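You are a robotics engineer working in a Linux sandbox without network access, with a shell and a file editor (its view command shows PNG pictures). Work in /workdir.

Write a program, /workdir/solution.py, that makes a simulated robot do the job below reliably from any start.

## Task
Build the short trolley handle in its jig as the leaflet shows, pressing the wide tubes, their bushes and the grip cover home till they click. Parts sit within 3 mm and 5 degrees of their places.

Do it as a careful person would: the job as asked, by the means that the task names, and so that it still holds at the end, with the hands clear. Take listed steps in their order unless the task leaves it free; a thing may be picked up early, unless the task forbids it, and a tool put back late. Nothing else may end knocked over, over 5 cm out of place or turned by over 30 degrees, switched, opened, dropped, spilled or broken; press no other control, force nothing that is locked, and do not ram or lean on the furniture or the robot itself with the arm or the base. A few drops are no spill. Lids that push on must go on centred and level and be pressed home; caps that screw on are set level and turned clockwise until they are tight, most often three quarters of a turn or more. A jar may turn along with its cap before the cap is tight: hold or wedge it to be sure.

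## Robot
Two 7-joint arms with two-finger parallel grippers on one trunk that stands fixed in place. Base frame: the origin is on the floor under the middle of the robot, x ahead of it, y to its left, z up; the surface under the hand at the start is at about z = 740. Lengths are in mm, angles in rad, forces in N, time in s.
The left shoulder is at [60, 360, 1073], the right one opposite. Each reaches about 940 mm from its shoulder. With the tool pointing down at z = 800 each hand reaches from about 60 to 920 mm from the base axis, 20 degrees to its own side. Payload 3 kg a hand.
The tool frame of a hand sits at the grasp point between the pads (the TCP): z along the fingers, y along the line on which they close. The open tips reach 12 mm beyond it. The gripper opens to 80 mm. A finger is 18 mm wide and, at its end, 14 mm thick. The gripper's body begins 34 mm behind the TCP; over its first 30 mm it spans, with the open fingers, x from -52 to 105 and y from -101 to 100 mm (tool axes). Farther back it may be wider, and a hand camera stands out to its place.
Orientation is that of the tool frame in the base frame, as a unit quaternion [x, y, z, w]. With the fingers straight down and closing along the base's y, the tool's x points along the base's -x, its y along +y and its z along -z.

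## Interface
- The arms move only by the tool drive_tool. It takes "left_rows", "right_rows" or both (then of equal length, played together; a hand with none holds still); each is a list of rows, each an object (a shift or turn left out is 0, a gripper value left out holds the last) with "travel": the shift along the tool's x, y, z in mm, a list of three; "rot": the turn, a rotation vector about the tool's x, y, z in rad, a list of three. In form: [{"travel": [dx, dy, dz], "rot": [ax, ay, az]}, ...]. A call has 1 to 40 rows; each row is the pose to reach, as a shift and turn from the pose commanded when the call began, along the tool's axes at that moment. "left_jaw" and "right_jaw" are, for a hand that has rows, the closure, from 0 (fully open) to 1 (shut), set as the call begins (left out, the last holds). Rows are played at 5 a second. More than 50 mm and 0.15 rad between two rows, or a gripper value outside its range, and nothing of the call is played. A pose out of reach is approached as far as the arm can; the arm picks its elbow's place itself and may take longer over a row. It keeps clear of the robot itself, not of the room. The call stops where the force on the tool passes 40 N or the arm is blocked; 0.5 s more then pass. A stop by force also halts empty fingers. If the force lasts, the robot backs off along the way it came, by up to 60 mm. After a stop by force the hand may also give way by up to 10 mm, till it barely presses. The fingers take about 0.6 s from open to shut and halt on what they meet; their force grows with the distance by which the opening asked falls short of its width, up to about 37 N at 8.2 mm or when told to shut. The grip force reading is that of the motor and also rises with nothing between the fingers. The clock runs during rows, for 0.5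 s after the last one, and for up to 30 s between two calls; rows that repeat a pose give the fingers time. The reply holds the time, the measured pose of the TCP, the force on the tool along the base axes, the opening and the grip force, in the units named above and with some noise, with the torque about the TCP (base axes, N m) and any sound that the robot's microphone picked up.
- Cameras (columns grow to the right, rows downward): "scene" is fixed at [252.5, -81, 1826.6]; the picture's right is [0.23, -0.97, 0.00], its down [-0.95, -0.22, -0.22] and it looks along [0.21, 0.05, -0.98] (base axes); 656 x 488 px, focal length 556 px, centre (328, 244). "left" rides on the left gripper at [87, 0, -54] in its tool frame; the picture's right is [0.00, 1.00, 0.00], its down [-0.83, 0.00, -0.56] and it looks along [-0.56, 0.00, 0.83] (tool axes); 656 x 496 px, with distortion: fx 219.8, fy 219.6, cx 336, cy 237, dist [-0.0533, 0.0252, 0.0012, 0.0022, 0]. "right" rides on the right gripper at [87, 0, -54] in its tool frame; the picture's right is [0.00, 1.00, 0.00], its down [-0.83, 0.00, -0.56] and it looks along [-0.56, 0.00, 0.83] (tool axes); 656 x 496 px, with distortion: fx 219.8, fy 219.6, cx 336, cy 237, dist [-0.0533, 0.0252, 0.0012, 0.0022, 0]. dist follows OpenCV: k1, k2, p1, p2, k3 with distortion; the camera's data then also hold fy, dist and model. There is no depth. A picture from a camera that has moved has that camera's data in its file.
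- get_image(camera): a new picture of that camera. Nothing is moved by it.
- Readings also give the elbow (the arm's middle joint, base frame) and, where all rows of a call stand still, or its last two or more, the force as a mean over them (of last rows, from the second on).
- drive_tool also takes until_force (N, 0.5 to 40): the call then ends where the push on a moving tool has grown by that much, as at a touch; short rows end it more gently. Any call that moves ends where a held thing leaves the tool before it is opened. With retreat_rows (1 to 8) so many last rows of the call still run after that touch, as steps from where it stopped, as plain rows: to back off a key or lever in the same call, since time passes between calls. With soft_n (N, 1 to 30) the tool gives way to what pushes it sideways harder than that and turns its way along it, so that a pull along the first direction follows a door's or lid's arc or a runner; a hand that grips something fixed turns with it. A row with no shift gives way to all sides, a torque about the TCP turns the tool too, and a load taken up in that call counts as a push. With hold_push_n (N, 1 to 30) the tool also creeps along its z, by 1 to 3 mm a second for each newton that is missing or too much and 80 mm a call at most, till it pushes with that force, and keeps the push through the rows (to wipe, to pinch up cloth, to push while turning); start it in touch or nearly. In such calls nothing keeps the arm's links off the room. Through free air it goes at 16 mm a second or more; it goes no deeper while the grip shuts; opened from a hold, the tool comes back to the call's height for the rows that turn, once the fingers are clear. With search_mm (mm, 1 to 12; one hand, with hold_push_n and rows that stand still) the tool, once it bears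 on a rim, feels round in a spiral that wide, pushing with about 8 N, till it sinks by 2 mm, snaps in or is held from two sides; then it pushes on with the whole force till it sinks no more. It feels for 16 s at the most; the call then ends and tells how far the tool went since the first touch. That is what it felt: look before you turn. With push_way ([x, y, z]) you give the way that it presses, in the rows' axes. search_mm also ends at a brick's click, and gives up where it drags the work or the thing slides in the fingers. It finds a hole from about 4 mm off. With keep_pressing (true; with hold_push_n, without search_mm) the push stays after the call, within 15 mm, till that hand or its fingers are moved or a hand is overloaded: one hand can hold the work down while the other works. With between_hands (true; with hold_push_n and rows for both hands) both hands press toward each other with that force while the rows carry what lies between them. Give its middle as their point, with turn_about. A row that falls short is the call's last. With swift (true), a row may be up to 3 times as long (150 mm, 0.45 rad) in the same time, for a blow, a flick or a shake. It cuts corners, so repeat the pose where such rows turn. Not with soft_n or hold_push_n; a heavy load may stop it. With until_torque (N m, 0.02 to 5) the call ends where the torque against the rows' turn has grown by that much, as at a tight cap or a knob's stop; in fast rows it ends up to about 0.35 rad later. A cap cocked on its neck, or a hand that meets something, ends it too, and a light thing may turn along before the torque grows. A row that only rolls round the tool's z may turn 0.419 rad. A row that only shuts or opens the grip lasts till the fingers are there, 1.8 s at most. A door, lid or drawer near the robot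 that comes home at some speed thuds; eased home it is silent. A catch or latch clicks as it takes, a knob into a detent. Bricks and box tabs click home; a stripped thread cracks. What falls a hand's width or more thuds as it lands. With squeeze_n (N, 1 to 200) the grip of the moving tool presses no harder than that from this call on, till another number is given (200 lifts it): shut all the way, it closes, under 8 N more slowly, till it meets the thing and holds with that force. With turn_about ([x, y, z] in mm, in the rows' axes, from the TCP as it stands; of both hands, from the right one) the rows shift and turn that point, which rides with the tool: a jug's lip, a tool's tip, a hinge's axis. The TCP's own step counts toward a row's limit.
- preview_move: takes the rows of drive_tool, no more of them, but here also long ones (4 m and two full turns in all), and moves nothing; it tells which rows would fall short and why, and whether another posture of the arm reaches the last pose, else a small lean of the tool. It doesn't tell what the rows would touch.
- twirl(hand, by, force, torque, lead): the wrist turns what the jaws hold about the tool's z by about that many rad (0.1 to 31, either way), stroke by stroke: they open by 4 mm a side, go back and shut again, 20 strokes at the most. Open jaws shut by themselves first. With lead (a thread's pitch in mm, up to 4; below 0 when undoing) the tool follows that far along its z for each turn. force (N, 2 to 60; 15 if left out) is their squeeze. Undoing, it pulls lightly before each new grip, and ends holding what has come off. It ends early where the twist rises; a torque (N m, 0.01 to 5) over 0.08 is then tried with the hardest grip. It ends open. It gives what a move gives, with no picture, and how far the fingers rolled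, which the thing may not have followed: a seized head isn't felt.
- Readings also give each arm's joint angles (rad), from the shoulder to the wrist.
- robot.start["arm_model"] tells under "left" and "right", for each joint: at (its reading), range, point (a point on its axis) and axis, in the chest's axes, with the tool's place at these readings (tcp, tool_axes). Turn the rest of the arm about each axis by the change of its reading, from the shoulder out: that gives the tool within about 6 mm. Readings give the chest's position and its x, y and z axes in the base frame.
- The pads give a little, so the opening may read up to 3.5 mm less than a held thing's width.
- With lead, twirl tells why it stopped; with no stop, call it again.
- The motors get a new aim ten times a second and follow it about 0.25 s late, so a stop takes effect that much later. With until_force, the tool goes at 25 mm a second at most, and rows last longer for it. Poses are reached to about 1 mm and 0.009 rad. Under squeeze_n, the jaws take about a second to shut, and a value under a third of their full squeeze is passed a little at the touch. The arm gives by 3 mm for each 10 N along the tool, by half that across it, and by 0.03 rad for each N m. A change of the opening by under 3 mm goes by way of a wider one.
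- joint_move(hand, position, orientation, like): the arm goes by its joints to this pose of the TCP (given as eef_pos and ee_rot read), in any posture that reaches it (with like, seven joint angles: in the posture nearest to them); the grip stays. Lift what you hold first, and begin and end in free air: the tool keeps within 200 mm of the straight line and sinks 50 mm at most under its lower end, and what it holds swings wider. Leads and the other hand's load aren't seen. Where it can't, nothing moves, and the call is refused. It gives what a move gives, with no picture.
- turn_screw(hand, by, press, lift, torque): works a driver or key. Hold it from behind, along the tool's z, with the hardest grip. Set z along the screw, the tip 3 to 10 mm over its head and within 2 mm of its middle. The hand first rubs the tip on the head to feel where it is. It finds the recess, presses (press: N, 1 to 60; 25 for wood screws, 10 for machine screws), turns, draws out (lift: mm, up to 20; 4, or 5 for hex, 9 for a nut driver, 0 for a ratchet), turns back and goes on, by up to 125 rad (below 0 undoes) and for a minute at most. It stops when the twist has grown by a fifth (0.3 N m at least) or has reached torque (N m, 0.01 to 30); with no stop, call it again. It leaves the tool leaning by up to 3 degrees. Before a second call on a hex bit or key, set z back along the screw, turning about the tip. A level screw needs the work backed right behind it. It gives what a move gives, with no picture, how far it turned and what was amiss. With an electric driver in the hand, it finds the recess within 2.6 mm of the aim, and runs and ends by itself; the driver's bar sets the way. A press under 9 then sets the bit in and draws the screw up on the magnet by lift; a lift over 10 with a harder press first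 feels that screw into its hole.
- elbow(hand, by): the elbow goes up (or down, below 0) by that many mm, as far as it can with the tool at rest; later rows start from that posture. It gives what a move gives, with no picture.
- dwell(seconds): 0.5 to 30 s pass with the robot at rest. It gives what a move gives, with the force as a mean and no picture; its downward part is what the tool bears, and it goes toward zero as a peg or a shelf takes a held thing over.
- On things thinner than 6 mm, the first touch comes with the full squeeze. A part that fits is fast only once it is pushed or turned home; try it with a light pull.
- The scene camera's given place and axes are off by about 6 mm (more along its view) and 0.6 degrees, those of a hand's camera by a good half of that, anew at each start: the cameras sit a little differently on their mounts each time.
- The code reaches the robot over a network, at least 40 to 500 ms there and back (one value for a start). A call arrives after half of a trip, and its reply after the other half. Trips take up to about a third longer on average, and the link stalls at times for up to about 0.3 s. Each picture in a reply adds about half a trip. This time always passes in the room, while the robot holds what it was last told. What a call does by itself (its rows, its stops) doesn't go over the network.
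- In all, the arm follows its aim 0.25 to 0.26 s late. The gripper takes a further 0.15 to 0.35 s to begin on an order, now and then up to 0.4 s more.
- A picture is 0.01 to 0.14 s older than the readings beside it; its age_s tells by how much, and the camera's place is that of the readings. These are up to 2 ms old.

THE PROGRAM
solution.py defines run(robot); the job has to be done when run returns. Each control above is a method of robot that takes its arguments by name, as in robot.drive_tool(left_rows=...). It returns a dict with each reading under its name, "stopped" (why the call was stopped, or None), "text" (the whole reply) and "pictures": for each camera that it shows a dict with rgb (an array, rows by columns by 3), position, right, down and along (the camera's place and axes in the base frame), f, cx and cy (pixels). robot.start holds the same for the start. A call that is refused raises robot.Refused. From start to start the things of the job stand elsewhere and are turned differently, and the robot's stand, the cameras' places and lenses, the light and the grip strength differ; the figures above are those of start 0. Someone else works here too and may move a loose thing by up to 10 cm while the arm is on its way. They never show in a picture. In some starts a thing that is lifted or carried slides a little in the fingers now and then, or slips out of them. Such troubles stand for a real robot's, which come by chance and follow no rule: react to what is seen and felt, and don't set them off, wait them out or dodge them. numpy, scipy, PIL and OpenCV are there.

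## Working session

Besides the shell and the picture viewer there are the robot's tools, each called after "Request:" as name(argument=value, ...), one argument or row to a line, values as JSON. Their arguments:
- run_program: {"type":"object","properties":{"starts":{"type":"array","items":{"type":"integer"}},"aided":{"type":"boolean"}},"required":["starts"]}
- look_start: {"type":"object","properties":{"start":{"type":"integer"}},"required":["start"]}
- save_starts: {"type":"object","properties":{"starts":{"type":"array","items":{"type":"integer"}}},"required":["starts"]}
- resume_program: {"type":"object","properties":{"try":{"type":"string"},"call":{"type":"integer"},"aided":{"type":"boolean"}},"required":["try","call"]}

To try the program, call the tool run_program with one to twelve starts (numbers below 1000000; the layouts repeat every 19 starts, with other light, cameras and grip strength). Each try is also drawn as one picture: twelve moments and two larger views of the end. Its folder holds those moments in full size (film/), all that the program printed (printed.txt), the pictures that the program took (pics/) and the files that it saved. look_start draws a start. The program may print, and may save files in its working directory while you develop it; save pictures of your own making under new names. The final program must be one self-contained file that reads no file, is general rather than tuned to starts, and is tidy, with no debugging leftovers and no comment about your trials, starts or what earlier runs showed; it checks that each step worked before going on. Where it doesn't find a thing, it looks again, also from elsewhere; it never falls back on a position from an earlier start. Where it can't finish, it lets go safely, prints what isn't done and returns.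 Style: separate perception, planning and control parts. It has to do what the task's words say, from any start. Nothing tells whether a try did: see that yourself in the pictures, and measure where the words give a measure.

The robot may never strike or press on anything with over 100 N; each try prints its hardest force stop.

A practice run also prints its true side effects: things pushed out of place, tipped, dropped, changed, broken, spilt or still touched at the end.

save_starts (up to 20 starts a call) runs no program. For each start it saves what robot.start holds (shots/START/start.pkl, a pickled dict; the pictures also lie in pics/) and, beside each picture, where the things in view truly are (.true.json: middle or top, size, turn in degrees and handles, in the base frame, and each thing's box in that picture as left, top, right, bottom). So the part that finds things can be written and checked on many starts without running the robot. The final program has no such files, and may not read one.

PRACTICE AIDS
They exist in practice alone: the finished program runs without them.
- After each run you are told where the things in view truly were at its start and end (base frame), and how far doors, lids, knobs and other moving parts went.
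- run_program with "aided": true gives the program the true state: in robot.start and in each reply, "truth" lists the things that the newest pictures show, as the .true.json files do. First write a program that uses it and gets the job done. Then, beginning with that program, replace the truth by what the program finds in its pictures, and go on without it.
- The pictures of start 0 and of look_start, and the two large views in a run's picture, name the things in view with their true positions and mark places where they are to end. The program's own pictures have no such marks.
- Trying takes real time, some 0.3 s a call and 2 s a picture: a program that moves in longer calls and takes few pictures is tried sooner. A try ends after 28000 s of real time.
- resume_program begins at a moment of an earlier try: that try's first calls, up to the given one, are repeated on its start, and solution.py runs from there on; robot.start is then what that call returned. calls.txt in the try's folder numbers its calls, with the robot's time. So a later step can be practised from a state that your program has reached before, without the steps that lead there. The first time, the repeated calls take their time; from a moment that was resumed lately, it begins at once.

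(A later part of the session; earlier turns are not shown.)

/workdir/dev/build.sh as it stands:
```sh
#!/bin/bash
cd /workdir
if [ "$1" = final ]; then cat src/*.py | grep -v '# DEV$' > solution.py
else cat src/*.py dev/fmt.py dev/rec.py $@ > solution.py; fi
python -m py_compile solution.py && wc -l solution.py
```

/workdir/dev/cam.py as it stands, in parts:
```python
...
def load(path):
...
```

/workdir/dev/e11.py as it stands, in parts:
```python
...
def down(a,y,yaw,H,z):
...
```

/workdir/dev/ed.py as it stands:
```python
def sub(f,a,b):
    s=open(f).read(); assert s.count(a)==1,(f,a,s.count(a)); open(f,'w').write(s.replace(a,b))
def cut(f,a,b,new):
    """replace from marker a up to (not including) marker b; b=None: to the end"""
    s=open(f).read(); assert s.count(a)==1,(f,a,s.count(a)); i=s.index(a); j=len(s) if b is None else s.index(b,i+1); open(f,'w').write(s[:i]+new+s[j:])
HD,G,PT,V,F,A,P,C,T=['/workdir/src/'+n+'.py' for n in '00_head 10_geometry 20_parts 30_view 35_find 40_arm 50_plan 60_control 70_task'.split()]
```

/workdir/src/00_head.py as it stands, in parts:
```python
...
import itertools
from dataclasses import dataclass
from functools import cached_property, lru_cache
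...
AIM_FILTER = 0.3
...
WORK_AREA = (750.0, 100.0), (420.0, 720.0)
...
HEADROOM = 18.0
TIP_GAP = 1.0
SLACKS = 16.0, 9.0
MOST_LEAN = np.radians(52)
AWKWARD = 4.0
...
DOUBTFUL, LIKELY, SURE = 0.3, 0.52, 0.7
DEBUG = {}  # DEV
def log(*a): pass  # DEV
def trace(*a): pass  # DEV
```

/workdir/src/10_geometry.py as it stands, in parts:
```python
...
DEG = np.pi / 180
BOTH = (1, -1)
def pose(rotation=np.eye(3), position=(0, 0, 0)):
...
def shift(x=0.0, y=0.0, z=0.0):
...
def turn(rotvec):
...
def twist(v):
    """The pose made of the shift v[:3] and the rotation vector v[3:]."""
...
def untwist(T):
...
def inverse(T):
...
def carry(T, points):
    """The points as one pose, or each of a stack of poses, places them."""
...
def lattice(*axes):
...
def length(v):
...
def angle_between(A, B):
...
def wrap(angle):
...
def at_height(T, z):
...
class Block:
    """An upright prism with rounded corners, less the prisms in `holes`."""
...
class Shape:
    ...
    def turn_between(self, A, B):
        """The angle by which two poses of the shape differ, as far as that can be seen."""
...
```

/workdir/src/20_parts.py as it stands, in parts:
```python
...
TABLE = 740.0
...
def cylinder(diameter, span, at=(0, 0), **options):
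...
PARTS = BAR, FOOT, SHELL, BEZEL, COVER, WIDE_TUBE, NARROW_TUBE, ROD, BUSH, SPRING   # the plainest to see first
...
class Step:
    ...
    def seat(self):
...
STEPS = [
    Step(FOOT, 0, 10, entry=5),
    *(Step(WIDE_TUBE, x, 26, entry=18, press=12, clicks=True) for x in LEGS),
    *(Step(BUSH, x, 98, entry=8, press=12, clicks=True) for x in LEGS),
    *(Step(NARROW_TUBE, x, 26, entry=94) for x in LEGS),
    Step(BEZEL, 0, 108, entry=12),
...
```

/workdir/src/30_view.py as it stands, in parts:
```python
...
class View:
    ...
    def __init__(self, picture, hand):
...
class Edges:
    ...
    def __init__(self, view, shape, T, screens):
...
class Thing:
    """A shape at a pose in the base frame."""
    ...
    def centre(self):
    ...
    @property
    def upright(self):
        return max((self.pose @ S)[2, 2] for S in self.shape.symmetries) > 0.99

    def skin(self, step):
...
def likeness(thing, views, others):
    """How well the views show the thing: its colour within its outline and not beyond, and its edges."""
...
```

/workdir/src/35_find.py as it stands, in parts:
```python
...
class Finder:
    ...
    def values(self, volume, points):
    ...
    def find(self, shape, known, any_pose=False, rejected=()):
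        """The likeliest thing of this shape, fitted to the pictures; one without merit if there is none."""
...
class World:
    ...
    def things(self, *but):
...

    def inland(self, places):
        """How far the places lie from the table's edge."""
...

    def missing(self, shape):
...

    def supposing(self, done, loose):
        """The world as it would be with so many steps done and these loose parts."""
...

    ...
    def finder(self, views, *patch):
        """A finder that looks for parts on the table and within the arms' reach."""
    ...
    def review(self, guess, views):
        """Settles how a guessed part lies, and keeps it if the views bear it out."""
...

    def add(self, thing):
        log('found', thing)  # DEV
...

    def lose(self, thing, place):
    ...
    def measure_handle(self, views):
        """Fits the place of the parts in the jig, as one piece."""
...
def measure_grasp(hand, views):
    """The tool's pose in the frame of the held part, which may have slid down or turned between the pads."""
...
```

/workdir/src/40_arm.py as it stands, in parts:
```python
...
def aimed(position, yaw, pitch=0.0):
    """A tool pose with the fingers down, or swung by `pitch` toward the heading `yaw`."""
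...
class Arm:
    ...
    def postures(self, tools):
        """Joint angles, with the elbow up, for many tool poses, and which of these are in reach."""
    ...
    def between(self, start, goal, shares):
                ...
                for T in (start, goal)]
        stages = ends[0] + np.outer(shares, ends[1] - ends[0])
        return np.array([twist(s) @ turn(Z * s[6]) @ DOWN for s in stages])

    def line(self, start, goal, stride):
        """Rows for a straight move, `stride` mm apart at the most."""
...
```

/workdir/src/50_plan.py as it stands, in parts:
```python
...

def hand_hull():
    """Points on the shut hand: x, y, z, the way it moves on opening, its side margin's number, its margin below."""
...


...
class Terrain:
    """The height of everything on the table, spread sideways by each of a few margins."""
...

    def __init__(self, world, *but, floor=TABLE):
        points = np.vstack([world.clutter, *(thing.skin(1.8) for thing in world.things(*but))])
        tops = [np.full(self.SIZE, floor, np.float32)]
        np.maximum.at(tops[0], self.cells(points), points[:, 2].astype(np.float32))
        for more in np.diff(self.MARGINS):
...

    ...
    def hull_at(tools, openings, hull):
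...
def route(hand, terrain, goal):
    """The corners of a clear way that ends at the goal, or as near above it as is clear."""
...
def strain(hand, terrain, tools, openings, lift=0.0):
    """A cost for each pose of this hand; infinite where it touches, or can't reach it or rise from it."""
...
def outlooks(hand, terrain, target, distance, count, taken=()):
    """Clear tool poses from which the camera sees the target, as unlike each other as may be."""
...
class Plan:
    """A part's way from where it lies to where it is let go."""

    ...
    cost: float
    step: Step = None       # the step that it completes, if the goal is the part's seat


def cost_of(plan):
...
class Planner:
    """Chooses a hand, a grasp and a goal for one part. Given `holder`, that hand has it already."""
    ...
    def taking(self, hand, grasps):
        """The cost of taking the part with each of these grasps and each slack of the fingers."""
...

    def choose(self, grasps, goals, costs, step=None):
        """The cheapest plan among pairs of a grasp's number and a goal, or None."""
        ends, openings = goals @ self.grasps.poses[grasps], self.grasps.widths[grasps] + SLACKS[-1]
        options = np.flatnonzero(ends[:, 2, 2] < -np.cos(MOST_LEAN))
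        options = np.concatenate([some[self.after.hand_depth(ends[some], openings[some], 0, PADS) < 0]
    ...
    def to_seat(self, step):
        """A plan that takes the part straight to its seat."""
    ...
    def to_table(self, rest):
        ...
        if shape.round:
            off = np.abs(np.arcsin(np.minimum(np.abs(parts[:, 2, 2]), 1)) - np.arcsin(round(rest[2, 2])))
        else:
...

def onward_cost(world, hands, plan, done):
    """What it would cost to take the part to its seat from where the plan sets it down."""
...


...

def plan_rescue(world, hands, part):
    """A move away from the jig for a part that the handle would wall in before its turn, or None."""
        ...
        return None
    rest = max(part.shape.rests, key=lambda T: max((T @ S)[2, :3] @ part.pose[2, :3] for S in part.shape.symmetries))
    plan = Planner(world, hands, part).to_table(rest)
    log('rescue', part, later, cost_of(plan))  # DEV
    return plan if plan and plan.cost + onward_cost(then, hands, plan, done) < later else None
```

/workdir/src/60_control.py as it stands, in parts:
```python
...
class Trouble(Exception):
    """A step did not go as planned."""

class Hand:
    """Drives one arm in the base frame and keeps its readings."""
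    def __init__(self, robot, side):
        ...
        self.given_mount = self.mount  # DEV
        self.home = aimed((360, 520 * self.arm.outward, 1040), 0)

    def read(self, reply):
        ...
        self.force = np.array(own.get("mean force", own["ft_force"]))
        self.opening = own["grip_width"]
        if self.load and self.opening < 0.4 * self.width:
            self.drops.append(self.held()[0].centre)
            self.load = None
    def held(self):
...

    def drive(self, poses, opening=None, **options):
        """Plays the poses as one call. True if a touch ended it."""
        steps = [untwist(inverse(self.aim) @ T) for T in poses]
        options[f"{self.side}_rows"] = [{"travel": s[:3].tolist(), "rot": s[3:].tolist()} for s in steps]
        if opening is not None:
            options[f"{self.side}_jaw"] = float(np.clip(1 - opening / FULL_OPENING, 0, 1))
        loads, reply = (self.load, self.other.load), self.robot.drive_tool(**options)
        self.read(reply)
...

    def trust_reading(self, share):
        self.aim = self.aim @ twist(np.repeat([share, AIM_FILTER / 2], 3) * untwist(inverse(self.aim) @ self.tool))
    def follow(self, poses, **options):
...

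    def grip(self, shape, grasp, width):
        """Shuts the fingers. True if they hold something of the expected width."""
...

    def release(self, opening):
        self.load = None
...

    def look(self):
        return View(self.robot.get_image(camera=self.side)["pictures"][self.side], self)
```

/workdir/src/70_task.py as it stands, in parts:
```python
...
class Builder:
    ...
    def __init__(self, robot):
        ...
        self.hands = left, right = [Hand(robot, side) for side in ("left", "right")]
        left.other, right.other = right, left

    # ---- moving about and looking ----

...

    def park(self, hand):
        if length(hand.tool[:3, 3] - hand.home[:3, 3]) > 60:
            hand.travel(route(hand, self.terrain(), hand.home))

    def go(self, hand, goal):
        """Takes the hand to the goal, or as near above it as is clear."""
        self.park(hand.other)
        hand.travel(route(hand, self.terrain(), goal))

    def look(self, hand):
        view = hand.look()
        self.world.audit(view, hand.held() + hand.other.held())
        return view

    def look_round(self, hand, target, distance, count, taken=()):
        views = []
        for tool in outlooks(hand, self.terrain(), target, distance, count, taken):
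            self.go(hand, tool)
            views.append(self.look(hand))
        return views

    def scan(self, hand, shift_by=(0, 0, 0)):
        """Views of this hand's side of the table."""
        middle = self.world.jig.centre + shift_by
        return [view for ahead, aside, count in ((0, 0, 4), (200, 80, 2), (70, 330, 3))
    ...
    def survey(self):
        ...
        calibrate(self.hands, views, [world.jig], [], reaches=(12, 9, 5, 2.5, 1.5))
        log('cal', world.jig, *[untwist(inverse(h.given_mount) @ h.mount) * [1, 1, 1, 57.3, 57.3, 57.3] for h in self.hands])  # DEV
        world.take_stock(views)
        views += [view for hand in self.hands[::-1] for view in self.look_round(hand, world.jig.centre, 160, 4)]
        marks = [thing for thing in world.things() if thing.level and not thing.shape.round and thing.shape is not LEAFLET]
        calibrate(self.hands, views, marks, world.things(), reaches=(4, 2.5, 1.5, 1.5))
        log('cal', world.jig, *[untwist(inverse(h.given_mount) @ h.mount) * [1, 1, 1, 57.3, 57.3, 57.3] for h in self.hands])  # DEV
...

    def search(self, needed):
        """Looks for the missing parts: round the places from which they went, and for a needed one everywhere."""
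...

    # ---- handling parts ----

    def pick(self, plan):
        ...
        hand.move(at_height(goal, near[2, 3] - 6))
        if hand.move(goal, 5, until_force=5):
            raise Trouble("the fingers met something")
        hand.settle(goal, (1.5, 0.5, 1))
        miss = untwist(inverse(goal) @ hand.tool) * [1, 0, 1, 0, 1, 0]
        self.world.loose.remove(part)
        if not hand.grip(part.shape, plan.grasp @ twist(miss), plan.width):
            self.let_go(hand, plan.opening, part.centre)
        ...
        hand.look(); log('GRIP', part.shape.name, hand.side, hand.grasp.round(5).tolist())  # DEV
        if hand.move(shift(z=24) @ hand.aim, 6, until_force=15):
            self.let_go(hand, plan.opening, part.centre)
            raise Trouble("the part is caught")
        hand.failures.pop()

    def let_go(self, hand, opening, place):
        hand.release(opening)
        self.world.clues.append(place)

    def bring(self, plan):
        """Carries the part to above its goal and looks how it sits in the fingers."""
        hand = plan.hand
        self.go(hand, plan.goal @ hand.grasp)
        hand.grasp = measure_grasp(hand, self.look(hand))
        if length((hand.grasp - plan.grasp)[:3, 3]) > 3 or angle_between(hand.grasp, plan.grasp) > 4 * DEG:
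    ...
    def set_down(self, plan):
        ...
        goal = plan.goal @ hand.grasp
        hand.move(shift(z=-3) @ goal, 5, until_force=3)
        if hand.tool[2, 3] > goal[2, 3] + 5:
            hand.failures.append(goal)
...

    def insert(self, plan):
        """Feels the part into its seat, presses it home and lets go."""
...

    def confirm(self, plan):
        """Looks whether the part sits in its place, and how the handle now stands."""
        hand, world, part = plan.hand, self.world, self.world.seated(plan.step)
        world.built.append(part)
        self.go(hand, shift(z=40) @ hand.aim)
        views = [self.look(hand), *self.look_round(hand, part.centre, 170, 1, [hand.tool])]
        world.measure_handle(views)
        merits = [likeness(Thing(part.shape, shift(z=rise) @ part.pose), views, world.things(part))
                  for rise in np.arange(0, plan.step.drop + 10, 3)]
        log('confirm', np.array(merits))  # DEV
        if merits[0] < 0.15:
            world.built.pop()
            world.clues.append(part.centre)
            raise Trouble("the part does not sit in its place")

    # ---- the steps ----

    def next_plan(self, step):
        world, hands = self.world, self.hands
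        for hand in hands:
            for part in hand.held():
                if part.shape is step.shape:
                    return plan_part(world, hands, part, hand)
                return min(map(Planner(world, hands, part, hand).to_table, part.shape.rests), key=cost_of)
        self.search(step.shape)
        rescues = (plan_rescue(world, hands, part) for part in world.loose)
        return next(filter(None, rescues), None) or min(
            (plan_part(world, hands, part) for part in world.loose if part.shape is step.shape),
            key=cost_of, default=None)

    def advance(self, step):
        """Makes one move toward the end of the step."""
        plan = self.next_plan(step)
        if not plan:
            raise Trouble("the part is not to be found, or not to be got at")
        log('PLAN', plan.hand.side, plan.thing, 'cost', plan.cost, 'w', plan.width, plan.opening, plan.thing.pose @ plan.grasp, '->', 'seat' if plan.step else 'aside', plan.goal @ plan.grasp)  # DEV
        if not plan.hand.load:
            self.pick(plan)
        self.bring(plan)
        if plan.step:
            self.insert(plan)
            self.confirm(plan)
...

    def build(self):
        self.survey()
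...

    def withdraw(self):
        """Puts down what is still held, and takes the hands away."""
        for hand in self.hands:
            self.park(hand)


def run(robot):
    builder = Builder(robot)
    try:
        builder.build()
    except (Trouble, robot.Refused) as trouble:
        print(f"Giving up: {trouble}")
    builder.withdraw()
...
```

```bash
cd /workdir && python - <<'EOF'
exec(open('/workdir/dev/ed.py').read())
cut(P,"def hand_hull():","PADS = ",'''# The shut hand: blocks, the spacing of points on them, their way on opening, side margin's number, margin below.
HAND = [*(([Block((18, 14), (-5.5, 12), at=(0, 7 * side))], 4, side, 0, 1) for side in BOTH),
        *(([Block((22, 17), (-34, -5), at=(0, 18.5 * side))], 6, side, 1, 2) for side in BOTH),
        ([Block((40, 206), (-115, -34), 10), Block((25, 34), (-88, -45), at=(-40, 0))], 10, 0, 3, 4),
        ([Block((50, 190), (-160, -115), 20), cylinder(90, (-160, -108))], 14, 0, 3, 5),
        ([Block((34, 28), (-86, -48), at=(95, 0)), Block((60, 16), (-104, -68), at=(52, 0))], 14, 0, 5, 10)]
HULL = np.array([[*point, *rest] for blocks, step, *rest in HAND for block in blocks for point in block.skin(step)])
''')
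sub(P,"""    def __init__(self, world, *but, floor=TABLE):
        points = np.vstack([world.clutter, *(thing.skin(1.8) for thing in world.things(*but))])
""","""    def __init__(self, world, *but, floor=TABLE):
        points = np.vstack([world.clutter, *(thing.skin(1.8) for thing in world.things(*but))])
        points[:, 2] += min(floor - TABLE, 40)
""")
sub(P,"""    step: Step = None       # the step that it completes, if the goal is the part's seat
""","""    step: Step = None       # the step that it completes, if the goal is the part's seat
    relay: "Plan" = None    # how the other hand takes the part, if the goal is in the air
""")
sub(P,"""        ends, openings = goals @ self.grasps.poses[grasps], self.grasps.widths[grasps] + SLACKS[-1]
""","""        ends = shift(z=2 * bool(self.holder)) @ goals @ self.grasps.poses[grasps]
        openings = self.grasps.widths[grasps] + SLACKS[-1]
""")
sub(P,"""    def choose(self, grasps""",'''    def shortlist(self, hand):
        """The cheapest way of each kind in which this hand can take the part, as plans without a goal."""
        costs = np.vstack([self.taking(hand, some) + self.grasps.costs[some, None]
                           for some in np.array_split(self.usable, len(self.usable) // 300 + 1)])
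        kinds, plans = [0.4, 0.4, 0.4, self.thing.shape.size.max() / 11], {}
        for k in np.argsort(costs.min(1))[:np.isfinite(costs.min(1)).sum()]:
            grasp, width = self.grasps.poses[self.usable[k]], self.grasps.widths[self.usable[k]]
            plan = Plan(hand, self.thing, grasp, width, width + SLACKS[costs[k].argmin()], None, costs[k].min())
            plans.setdefault(tuple(np.rint(grasp / kinds).flat), plan)
        return list(plans.values())

    def choose(self, grasps''')
cut(P,"def onward_cost","def plan_rescue",'''def fouls(others, openings, other_openings, hull, margin):
    """For poses of another hand in this one's frame: whether it is in the way of this one's coming or going."""
    points, hit = Terrain.hull_at(others, other_openings, hull * [1, 1, 1, 1, 1, 0]), np.zeros(len(others), bool)
    for blocks, _, side, more, _ in HAND:
        for block in blocks:
            x, y, z = np.moveaxis(points - block.centre, -1, 0)
            wide, deep, high = block.half + margin + 2 * more
            hit |= np.any((np.abs(x) < wide) & (np.abs(y - side * openings[:, None] / 2) < deep) & (z < high), 1)
    return hit


def pairings(gives, takes):
    """Pairs of grasps that two hands can have at once, cheap ones first: cost, both plans, the taker's grasp."""
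    shape = gives[0].thing.shape
    ways = np.array([turn(Z * spin) @ S for spin in (0, np.pi / 2)[:1 + shape.round] for S in shape.symmetries])
    i, j, way = lattice(*(np.arange(len(some)) for some in (gives, takes, ways))).T
    (given, give_openings, give_costs), (taken, take_openings, take_costs) = (
        [np.array(column)[k] for column in zip(*((plan.grasp, plan.opening, plan.cost) for plan in plans))]
        for plans, k in ((gives, i), (takes, j)))
    taken, costs = ways[way] @ taken, give_costs + take_costs
    relative = np.linalg.inv(given) @ taken

    def apart(some, hull, margin):
        some = some[~fouls(relative[some], give_openings[some], take_openings[some], hull, margin)]
        return some[~fouls(np.linalg.inv(relative[some]), take_openings[some], give_openings[some], hull, margin)]

    order, found = np.argsort(costs), []
    order = order[relative[order, 2, 2] < 0.2]
    for batch in np.array_split(order, len(order) // 1000 + 1):
        clear = apart(apart(batch, HULL[::12], 3)[:60], HULL, 3)
        for margin in (8, 20):
            costs[np.setdiff1d(clear, apart(clear, HULL, margin))] += 1.5
        found += list(clear[np.argsort(costs[clear])[:4]])
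        if len(found) > 40:
            break
    return [(costs[k], gives[i[k]], takes[j[k]], taken[k]) for k in sorted(found, key=lambda k: costs[k])]


def meeting(terrain, giver, relative):
    """The giver's best pose for meeting the other hand, which stands `relative` to it, and the cost."""
    facing = pose(Rotation.align_vectors([-giver.arm.outward * Y], [Z - relative[:3, 2]])[0].as_matrix())
    tools = np.array([shift(x, 0, MEETING_HEIGHT) @ turn([tilt, 0, yaw]) @ turn(Y * roll) @ facing for x, yaw, tilt, roll
                      in lattice((480, 600), (-0.4, 0, 0.4), (-0.4, 0, 0.4), np.arange(0, 360, 30) * DEG)])
    costs = sum(strain(hand, terrain, tools @ own @ shift(z=-back), 40)
                for hand, own in ((giver, np.eye(4)), (giver.other, relative)) for back in (0, STAND_OFF))
    return tools[costs.argmin()], 0.15 * costs.min()


def plan_handover(world, hands, planner):
    """A plan in which one hand holds the part out to the other, which can take it to its seat; or None."""
    step, part, plans = STEPS[len(world.built)], planner.thing, []
    seated = Thing(part.shape, shift(z=step.drop) @ world.seated(step).pose)
    there = Planner(world.supposing(len(world.built), [seated, *(t for t in world.loose if t is not part)]), hands, seated)
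    for giver in planner.hands:
        gives, takes = planner.shortlist(giver), there.shortlist(giver.other)
        for cost, give, take, grasp in pairings(gives, takes)[:8] if gives and takes else ():
            tool, more = meeting(planner.after, giver, inverse(give.grasp) @ grasp)
            plans.append(replace(give, goal=tool @ inverse(give.grasp), cost=cost + more, relay=replace(take, grasp=grasp)))
    return min((plan for plan in plans if np.isfinite(plan.cost)), key=cost_of, default=None)


def onward_cost(world, hands, plan, done):
    """What it would cost to take the part to its seat from where the plan sets it down."""
    moved = Thing(plan.thing.shape, plan.goal)
    then = world.supposing(done, [moved, *(other for other in world.loose if other is not plan.thing)])
    return 3 - 2 * moved.uprightness + cost_of(Planner(then, hands, moved).to_seat(STEPS[done]))


def plan_part(world, hands, part, holder=None):
    """The next move for the part whose turn it is: to its seat, or first to where it is better to take."""
    done, planner = len(world.built), Planner(world, hands, part, holder)
    plans = [planner.to_seat(STEPS[done])]
    if cost_of(plans[0]) > AWKWARD:
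        for detour in filter(None, map(planner.to_table, part.shape.rests)):
            detour.cost += onward_cost(world, hands, detour, done)
            plans.append(detour)
    if min(map(cost_of, plans)) > 2.5 * AWKWARD:
        plans.append(plan_handover(world, hands, planner))
    log('options', *[p and round(p.cost, 1) for p in plans])  # DEV
    return min(filter(None, plans), key=cost_of, default=None)


def plan_aside(world, hands, part, holder=None):
    """A move that sets the part down on a free place, if it can the way up that it is now; or None."""
    rests = sorted(part.shape.rests, key=lambda T: -max((T @ S)[2, :3] @ part.pose[2, :3] for S in part.shape.symmetries))
    return next(filter(None, map(Planner(world, hands, part, holder).to_table, [*rests, part.pose])), None)


''')
cut(P,"    rest = max(part.shape.rests, key=lambda T: max((T @ S)","    log('rescue'","    plan = plan_aside(world, hands, part)\n")
sub(P,"np.arcsin(round(rest[2, 2])))","np.arcsin(min(abs(rest[2, 2]), 1)))")
sub(V,"""    def upright(self):
        return max((self.pose @ S)[2, 2] for S in self.shape.symmetries) > 0.99
""","""    def uprightness(self):
        return max((self.pose @ S)[2, 2] for S in self.shape.symmetries)

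    @property
    def upright(self):
        return self.uprightness > 0.99
""")
sub(HD,"from dataclasses import dataclass","from dataclasses import dataclass, replace")
sub(HD,"TIP_GAP = 1.0","TIP_GAP = 1.0\nMEETING_HEIGHT = 1170.0\nSTAND_OFF = 110.0")
sub(A,"""        stages = ends[0]""","""        if angle_between(start, goal) < 0.3:
            ends[1][6] = ends[0][6] + wrap(ends[1][6] - ends[0][6])
        stages = ends[0]""")

# ---- control
sub(C,"aimed((360, 520 * self.arm.outward, 1040), 0)","aimed((620, 620 * self.arm.outward, 1130), 0)")
sub(C,"""        self.opening = own["grip_width"]
        if self.load and self.opening < 0.4 * self.width:
""","""        self.opening, self.joints = own["grip_width"], np.array(own["joint angles"])
        if self.load and self.opening < 0.4 * self.width:
""")
cut(C,"        loads, reply = ","    def trust_reading",'''        reply = self.robot.drive_tool(**options)
        stop, lost = self.take_reply(reply)
        short = any("out of reach" in key for key in reply) and length(self.tool[:3, 3] - poses[-1][:3, 3]) > 4
        self.aim = poses[-1]
        if stop or short or "soft_n" in options:
            same = angle_between(self.aim, self.tool) < 0.7 * DEG
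            self.aim = pose((self.aim if same else self.tool)[:3, :3], self.tool[:3, 3])
        elif length(self.force) < 3.5:
            self.trust_reading(min(AIM_FILTER + length(steps[-1][:3]) / 300, 0.85))
        trace(self, poses, options, reply)  # DEV
        if lost:
            raise Trouble("the part slipped out of the fingers")
        if "left the tool" in stop:
            nearest = np.argmin([length(untwist(inverse(self.aim) @ T) * np.repeat([1, 100], 3)) for T in poses])
            return self.follow([*self.arm.line(self.aim, poses[nearest], 20), *poses[nearest:]], **guards)
        if stop and not ("until_force" in guards and "force" in stop):
            raise Trouble(stop)
        if short and not stop:
            raise OutOfReach("a pose was out of reach")
        return bool(stop)

    def take_reply(self, reply):
        """Takes both hands' readings. Gives why the call was stopped, and whether a part was lost in it."""
        loads = self.load, self.other.load
        self.read(reply)
        self.other.read(reply)
        self.clicks += any(sound in str(reply.get("heard")) for sound in ("snap", "click"))
        return reply["stopped"] or "", loads != (self.load, self.other.load)

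    def swing(self, goal):
        """Goes by the joints, through free air, to the goal in the arm's usual posture."""
        try:
            reply = self.robot.joint_move(hand=self.side, position=goal[:3, 3].tolist(),
                                          orientation=Rotation.from_matrix(goal[:3, :3]).as_quat().tolist(),
                                          like=self.arm.postures([goal])[0][0].tolist())
        except self.robot.Refused as refusal:
            raise OutOfReach(str(refusal)) from None
        stop, lost = self.take_reply(reply)
        self.aim = self.tool if stop else goal
        trace(self, [goal], {'swing': 1}, reply)  # DEV
        if stop or lost:
            raise Trouble(stop or "the part slipped out of the fingers")

    @property
    def twisted(self):
        """Whether the arm has strayed far from its usual posture."""
        return np.abs(self.joints - self.arm.postures([self.tool])[0][0]).max() > 0.9

''')
sub(C,"def drive(self, poses, opening=None, **options):","def drive(self, poses, opening=None, **guards):")
sub(C,"""        options[f"{self.side}_rows"] = [{"travel": s[:3].tolist(), "rot": s[3:].tolist()} for s in steps]""",
"""        options = {f"{self.side}_rows": [{"travel": s[:3].tolist(), "rot": s[3:].tolist()} for s in steps], **guards}""")
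sub(C,'''class Hand:''','''class OutOfReach(Trouble):
    """The arm could not get to a pose."""


class Hand:''')

# ---- task
cut(T,"    def park(self","    def look(self",'''    def park(self, hand):
        """Takes the hand out of the way, and the arm back into its usual posture."""
        if length(hand.tool[:3, 3] - hand.home[:3, 3]) > 60:
            with suppress(OutOfReach):
                hand.travel(route(hand, self.terrain(), hand.home))
        if hand.twisted or length(hand.tool[:3, 3] - hand.home[:3, 3]) > 60:
            with suppress(OutOfReach):
                hand.move(at_height(hand.aim, hand.home[2, 3]))
            hand.swing(hand.home)

    def go(self, hand, goal):
        """Takes the hand to the goal, or as near above it as is clear."""
        self.park(hand.other)
        try:
            hand.travel(route(hand, self.terrain(), goal))
        except OutOfReach:
            hand.failures.append(goal)
            self.park(hand)
            raise

    def nearer_hand(self, place):
        return min(self.hands, key=lambda hand: length(hand.arm.shoulder - place) + 0.2 * length(hand.tool[:3, 3] - place))

''')
sub(T,"""        views = []
        for tool in outlooks(hand, self.terrain(), target, distance, count, taken):
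            self.go(hand, tool)
            views.append(self.look(hand))
""","""        views = []
        if hand.twisted:
            self.park(hand)
        for tool in outlooks(hand, self.terrain(), target, distance, count, taken):
            with suppress(OutOfReach):
                self.go(hand, tool)
                views.append(self.look(hand))
""")
cut(T,"    def search(self","    # ---- handling",'''    def hunt(self, finder):
        """Takes a near look at whatever, in the finder's views, may be a missing part."""
        world = self.world
        for shape, _ in itertools.product(PARTS, range(3)):
            if world.missing(shape):
                guess = finder.find(shape, world.things(), True, [t for t in world.doubts if t.shape is shape])
                if guess.merit > 0.2:
                    world.review(guess, self.look_round(self.nearer_hand(guess.centre), guess.centre, 170, 4))

    def search(self, needed):
        """Looks for the missing parts: round the places from which they went, and for a needed one everywhere."""
        world = self.world
        for hand in self.hands:
            world.clues, hand.drops = world.clues + hand.drops, []
        while world.clues:
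            place = np.array([*world.clues.pop()[:2], TABLE])
            if world.incomplete:
                self.hunt(world.finder(self.look_round(self.nearer_hand(place), place, 280, 4), place, (220, 220)))
        if not world.parts(needed):
            self.wander = carry(turn(Z * 2.4), self.wander)
            self.hunt(world.finder([view for hand in self.hands for view in self.scan(hand, self.wander)], *WORK_AREA))
        if not world.parts(needed):
            world.give_benefit(needed)
        world.doubts = []

''')
sub(T,"""for h in self.hands])  # DEV

    def hunt""","""for h in self.hands])  # DEV
        if world.incomplete:
            self.hunt(world.finder(views, *WORK_AREA))

    def hunt""")
sub(T,"""        left.other, right.other = right, left
""","""        left.other, right.other = right, left
        self.wander = 60 * X        # by how much a renewed scan is shifted
""")
sub(F,"""    def add(self, thing):""",'''    def give_benefit(self, shape):
        """Takes the best of the doubtful guesses for a part that is nowhere else."""
        guesses = [thing for thing in self.doubts if thing.shape is shape and thing.merit > DOUBTFUL]
        if guesses:
            self.add(max(guesses, key=plausibility))

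    def add(self, thing):''')
sub(F,"""    def inland(self""","""    def parts(self, shape):
        return [part for part in self.loose if part.shape is shape]

    def inland(self""")
sub(HD,"from dataclasses","from contextlib import suppress\nfrom dataclasses")
sub(T,"if hand.move(goal, 5, until_force=5):","if hand.move(goal, 4, until_force=5):")
cut(T,"        miss = untwist(inverse(goal)","        if not hand.grip","        self.world.loose.remove(part)\n")
sub(T,"if not hand.grip(part.shape, plan.grasp @ twist(miss), plan.width):","if not hand.grip(part, plan.grasp, plan.width):")
cut(C,"    def grip(self","    def release",'''    def grip(self, part, grasp, width):
        """Shuts the fingers, which stand at about that grasp. True if they hold something of that width."""
        miss = untwist(inverse(part.pose @ grasp) @ self.tool) * [1, 0, 1, 0, 1, 0]
        self.drive([self.aim], opening=0)
        if abs(self.opening - width + 0.8) < 2.2:
            self.load, self.grasp, self.width = part.shape, grasp @ twist(miss), width
        return self.load is not None

''')
sub(T,"measure_grasp(hand, self.look(hand))","measure_grasp(hand, [self.look(hand)])")
sub(T,"        hand.move(shift(z=-3) @ goal, 5, until_force=3)\n","""        if not hand.move(shift(z=6) @ goal, 5, until_force=3):
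            hand.move(shift(z=-3) @ goal, 1.5, until_force=3)
""")
cut(T,"    def insert(self","    def confirm",'''    def hand_over(self, plan):
        """One hand holds the part out, and the other takes it."""
        giver, taker, relay = plan.hand, plan.relay.hand, plan.relay
        for hand in self.hands:
            self.park(hand)
        taker.release(relay.opening)
        giver.failures.append(plan.goal @ giver.grasp)
        try:
            giver.swing(plan.goal @ giver.grasp)
            views = [giver.look()]
            giver.grasp = measure_grasp(giver, views)
            taker.swing(plan.goal @ relay.grasp @ shift(z=-STAND_OFF))
            taker.move(giver.held()[0].pose @ relay.grasp @ shift(z=-50), 10, until_force=4)
            giver.grasp = measure_grasp(giver, [*views, taker.look()])
            part = giver.held()[0]
            if taker.move(part.pose @ relay.grasp @ shift(z=-35), 5, until_force=4) or taker.move(
                    part.pose @ relay.grasp, 3, until_force=4):
                raise Trouble("the hands met")
            taker.settle(part.pose @ relay.grasp, (1, 0.4, 1))
            if not taker.grip(part, relay.grasp, relay.width):
                taker.release(relay.opening)
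                raise Trouble("the other hand did not get the part")
            giver.release(giver.width + SLACKS[-1])
            giver.failures.pop()
        finally:
            for hand in sorted(self.hands, key=lambda hand: bool(hand.load)):
                if length(giver.tool[:3, 3] - taker.tool[:3, 3]) < 200:
                    with suppress(OutOfReach):
                        hand.move(hand.aim @ shift(z=-STAND_OFF), 10)
                hand.swing(hand.home)

    def insert(self, plan):
        """Feels the part into its seat, presses it home and lets go."""
        hand, step, seated = plan.hand, plan.step, self.world.seated(plan.step)
        end, clicks = carry(plan.goal, step.shape.centre)[2] - seated.centre[2], hand.clicks
        home, slack = shift(z=-end) @ plan.goal @ hand.grasp, np.clip(step.entry / 4, 2, 4)

        def height():
            return hand.held()[0].centre[2] - seated.centre[2]

        def lower(force):
            levels = [height()]
            while levels[-1] > end - 1.5:
                levels.append(levels[-1] - (4 if end + 8 < levels[-1] < step.entry - 4 else 1.5))
            hand.follow([shift(z=level - height()) @ hand.aim for level in levels], until_force=force, soft_n=2)

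        sideways = np.array([np.cross(Z, home[:3, 1]), home[:3, 1]])
        if height() > step.entry and hand.move(shift(z=step.entry + 7) @ home, 5, until_force=4):
            raise Trouble("the part met something above its seat")
        for offset in PROBES @ sideways:
            if height() > step.entry:
                hand.move(shift(*offset[:2], step.entry + 4) @ home, 3, until_force=4)
            for force, below in ((3, np.inf), (6, step.entry - 1), (10, step.entry - 1)):
                if end + slack < height() < below:
                    lower(force)
            log('probe', offset[:2], 'height', height() - end, 'at', (hand.tool - home)[:2, 3], 'clicks', hand.clicks - clicks)  # DEV
            if height() < end + slack:
                break
            hand.move(shift(z=step.entry + 4 - height()) @ hand.aim, 6)
        else:
            hand.failures.append(plan.goal @ hand.grasp)
            raise Trouble("the part does not go in")
        for force in (step.press, 2 * step.press) if step.press else ():
            hand.move(shift(z=-0.7 * force) @ hand.aim, 1.2, until_force=force)
            if hand.clicks > clicks or not step.clicks:
                break
        log('pressed', height() - end, 'clicks', hand.clicks - clicks)  # DEV
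        hand.release(hand.width + SLACKS[-1])
        return hand.clicks > clicks or not step.clicks

''')
cut(T,"    def confirm(self","    def build(self",'''    def confirm(self, plan):
        """Looks whether the part sits in its place, and how the handle now stands."""
        hand, world, part = plan.hand, self.world, self.world.seated(plan.step)
        world.built.append(part)
        self.go(hand, shift(z=40) @ hand.aim)
        views = [self.look(hand), *self.look_round(hand, part.centre, 170, 1, [hand.tool])]
        merits = [likeness(Thing(part.shape, shift(z=rise) @ part.pose), views, world.things(part))
                  for rise in np.arange(0, plan.step.drop + 10, 3)]
        log('confirm', np.array(merits))  # DEV
        if merits[0] < max(0.15, max(merits) - 0.05):
            world.built.pop()
            world.clues.append(part.centre)
            raise Trouble("the part does not sit in its place")
        world.measure_handle(views)

    # ---- the steps ----

    def next_plan(self, step):
        world, hands = self.world, self.hands
        for hand in hands:
            for part in hand.held():
                return part.shape is step.shape and plan_part(world, hands, part, hand) or plan_aside(world, hands, part, hand)
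        self.search(step.shape)
        rescues = (plan_rescue(world, hands, part) for part in world.loose if part.shape is not step.shape)
        return next(filter(None, rescues), None) or min(
            (plan_part(world, hands, part) for part in world.parts(step.shape)), key=cost_of, default=None)

    def advance(self, step):
        """Makes one move toward the end of the step."""
        world, plan = self.world, self.next_plan(step)
        if not plan:
            for part in world.parts(step.shape):
                world.lose(part, part.centre)
            raise Trouble("the part is not to be found, or not to be got at")
        log('PLAN', plan.hand.side, plan.thing, 'cost', plan.cost, 'w', plan.width, plan.opening, plan.thing.pose @ plan.grasp, '->', 'seat' if plan.step else 'relay' if plan.relay else 'aside', plan.goal @ plan.grasp, plan.relay and plan.goal @ plan.relay.grasp)  # DEV
        in_seat = plan.step and world.in_seat(plan.thing, step)
        if not plan.hand.load:
            self.pick(plan)
        if plan.relay:
            return self.hand_over(plan)
        if not in_seat:
            self.bring(plan)
        if not plan.step:
            return self.set_down(plan)
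        if self.insert(plan) or in_seat:
            return self.confirm(plan)
        world.loose.append(world.seated(step))
        raise Trouble("no click was heard")

''')
cut(T,"        if hand.move(shift(z=24) @ hand.aim","    def let_go",'''        hand.failures.pop()

    def lift(self, plan):
        hand = plan.hand
        if hand.move(shift(z=24) @ hand.aim, 6, until_force=15):
            hand.failures.append(hand.tool)
            self.let_go(hand, plan.opening, plan.thing.centre)
            raise Trouble("the part is caught")

''')
sub(T,"""            self.pick(plan)
""","""            self.pick(plan)
            if not in_seat:
                self.lift(plan)
""")
sub(F,"""    def supposing(self""",'''    def in_seat(self, part, step):
        """Whether the part has entered the step's seat."""
        seated = self.seated(step)
        offset = part.centre - seated.centre
        return (length(offset[:2]) < 3 and offset[2] < step.entry - 3
                and part.shape.turn_between(part.pose, seated.pose) < 6 * DEG)

    def supposing(self''')
cut(T,"    def withdraw(self","def run(robot)",'''    def withdraw(self):
        """Puts down what is still held, and takes the hands away."""
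        for hand, _ in itertools.product(self.hands, range(3)):
            with suppress(Trouble):
                for part in hand.held():
                    if plan := plan_aside(self.world, self.hands, part, hand):
                        self.bring(plan)
                        self.set_down(plan)
                self.park(hand)


''')
EOF
dev/build.sh; cat /tmp/a.txt /tmp/b.txt | cut -c1-250
```

```text
2143 solution.py
0 24s jigji:0.4/50  4075
1 19s pusro:3.0/74 MISSING 3829
2 21s jigji:0.6/47  4627
3 23s   3511
9 25s jigji:0.7/51  2864
10 21s   3622
11 18s jigji:0.6/50 nartu:1.6/56 nartu:3.0/57 pusro:2.6/61 retsp:1.7/53  3563
12 21s jigji:0.2/49  2564
```

```bash
cd /workdir && python - <<'EOF'
exec(open('/workdir/dev/ed.py').read())
cut(F,"    def add(self, thing):","        gaps, _",'''    def add(self, thing):
        """Notes a part that has been found; one that has slid home by itself counts as built."""
        log('found', thing)  # DEV
        step = STEPS[len(self.built)]
        home = self.frame is not None and self.in_seat(thing, step, 2.5)
        (self.built if home and not step.clicks else self.loose).append(self.seated(step) if home else thing)
''')
cut(F,"    def in_seat(self","    def supposing",'''    def in_seat(self, part, step, height):
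        """Whether the part stands in the step's seat, at most so high over it."""
        seated = self.seated(step)
        offset = part.centre - seated.centre
        return (part.shape is step.shape and length(offset[:2]) < 2.5 and offset[2] < height
                and part.shape.turn_between(part.pose, seated.pose) < 5 * DEG)

''')
sub(T,"world.in_seat(plan.thing, step)","world.in_seat(plan.thing, step, step.entry - 3)")
cut(T,"        self.search(step.shape)\n","        rescues","")
sub(T,"""        world, plan = self.world, self.next_plan(step)
""","""        world, done = self.world, len(self.world.built)
        if not any(hand.load for hand in self.hands):
            self.search(step.shape)
        if len(world.built) > done:
            return
        plan = self.next_plan(step)
""")
sub(T,"""        if not world.parts(needed):
            self.wander""","""        if world.missing(needed) and not world.parts(needed):
            self.wander""")
sub(T,"""        if not world.parts(needed):
            world.give""","""        if world.missing(needed) and not world.parts(needed):
            world.give""")
EOF
cat > dev/x2.py <<'EOF'

# ---- experiment: let parts fall on purpose, to practise the recovery ----
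CALL_LIMIT = 1300
_bring = Builder.bring
def bring(self, plan):
    hand = plan.hand
    rng = DEBUG.setdefault('rng', np.random.default_rng(int(abs(self.hands[0].given_mount[0, 3] + self.world.jig.pose[0, 3]) * 1e6) % 2**31))
    key = ('dropped', len(self.world.built))
    if key not in DEBUG:
        DEBUG[key] = 1
        if rng.random() < DROP.get(hand.load.name, DROP['']):
            self.park(hand.other)
            corners = route(hand, self.terrain(), plan.goal @ hand.grasp)
            rows = [row for a, b in zip([hand.aim, *corners], corners) for row in (*hand.arm.line(a, b, 30), b)]
            k = int(rng.integers(1, len(rows))); hand.follow(rows[:k])
            log('PRINT', 'x: DROP', k, len(rows), hand.held()[0].centre.round())
            hand.drops.append(hand.held()[0].centre); hand.release(hand.width + 4); hand.drive([hand.aim] * 3)
            return
    _bring(self, plan)
Builder.bring = bring
DROP = {'': 0.3}
EOF
dev/build.sh; sleep 100; cat /tmp/a.txt /tmp/b.txt | cut -c1-250
```

```text
2150 solution.py
0 24s jigji:0.4/50  4075
1 19s pusro:3.0/74 MISSING 3829
2 21s jigji:0.6/47  4627
3 23s   3511
4 19s  MISSING 4877
5 22s jigji:0.2/49 MISSING 3814
6 20s jigji:0.3/50 sprst:3.6/60 butba:2.9/60  3129
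7 19s jigji:0.1/48 MISSING 1476
8 24s   4206
9 25s jigji:0.7/51  2864
10 21s   3622
11 18s jigji:0.6/50 nartu:1.6/56 nartu:3.0/57 pusro:2.6/61 retsp:1.7/53  3563
12 21s jigji:0.2/49  2564
13 20s nartu:2.7/64 pusro:2.7/76 widtu:0.3/56  4414
14 22s  MISSING 4287
15 22s retsp:2.6/66  3000
16 21s sprst:0.6/54  221
17 25s jigji:0.5/53 retsp:2.6/66  3478
```

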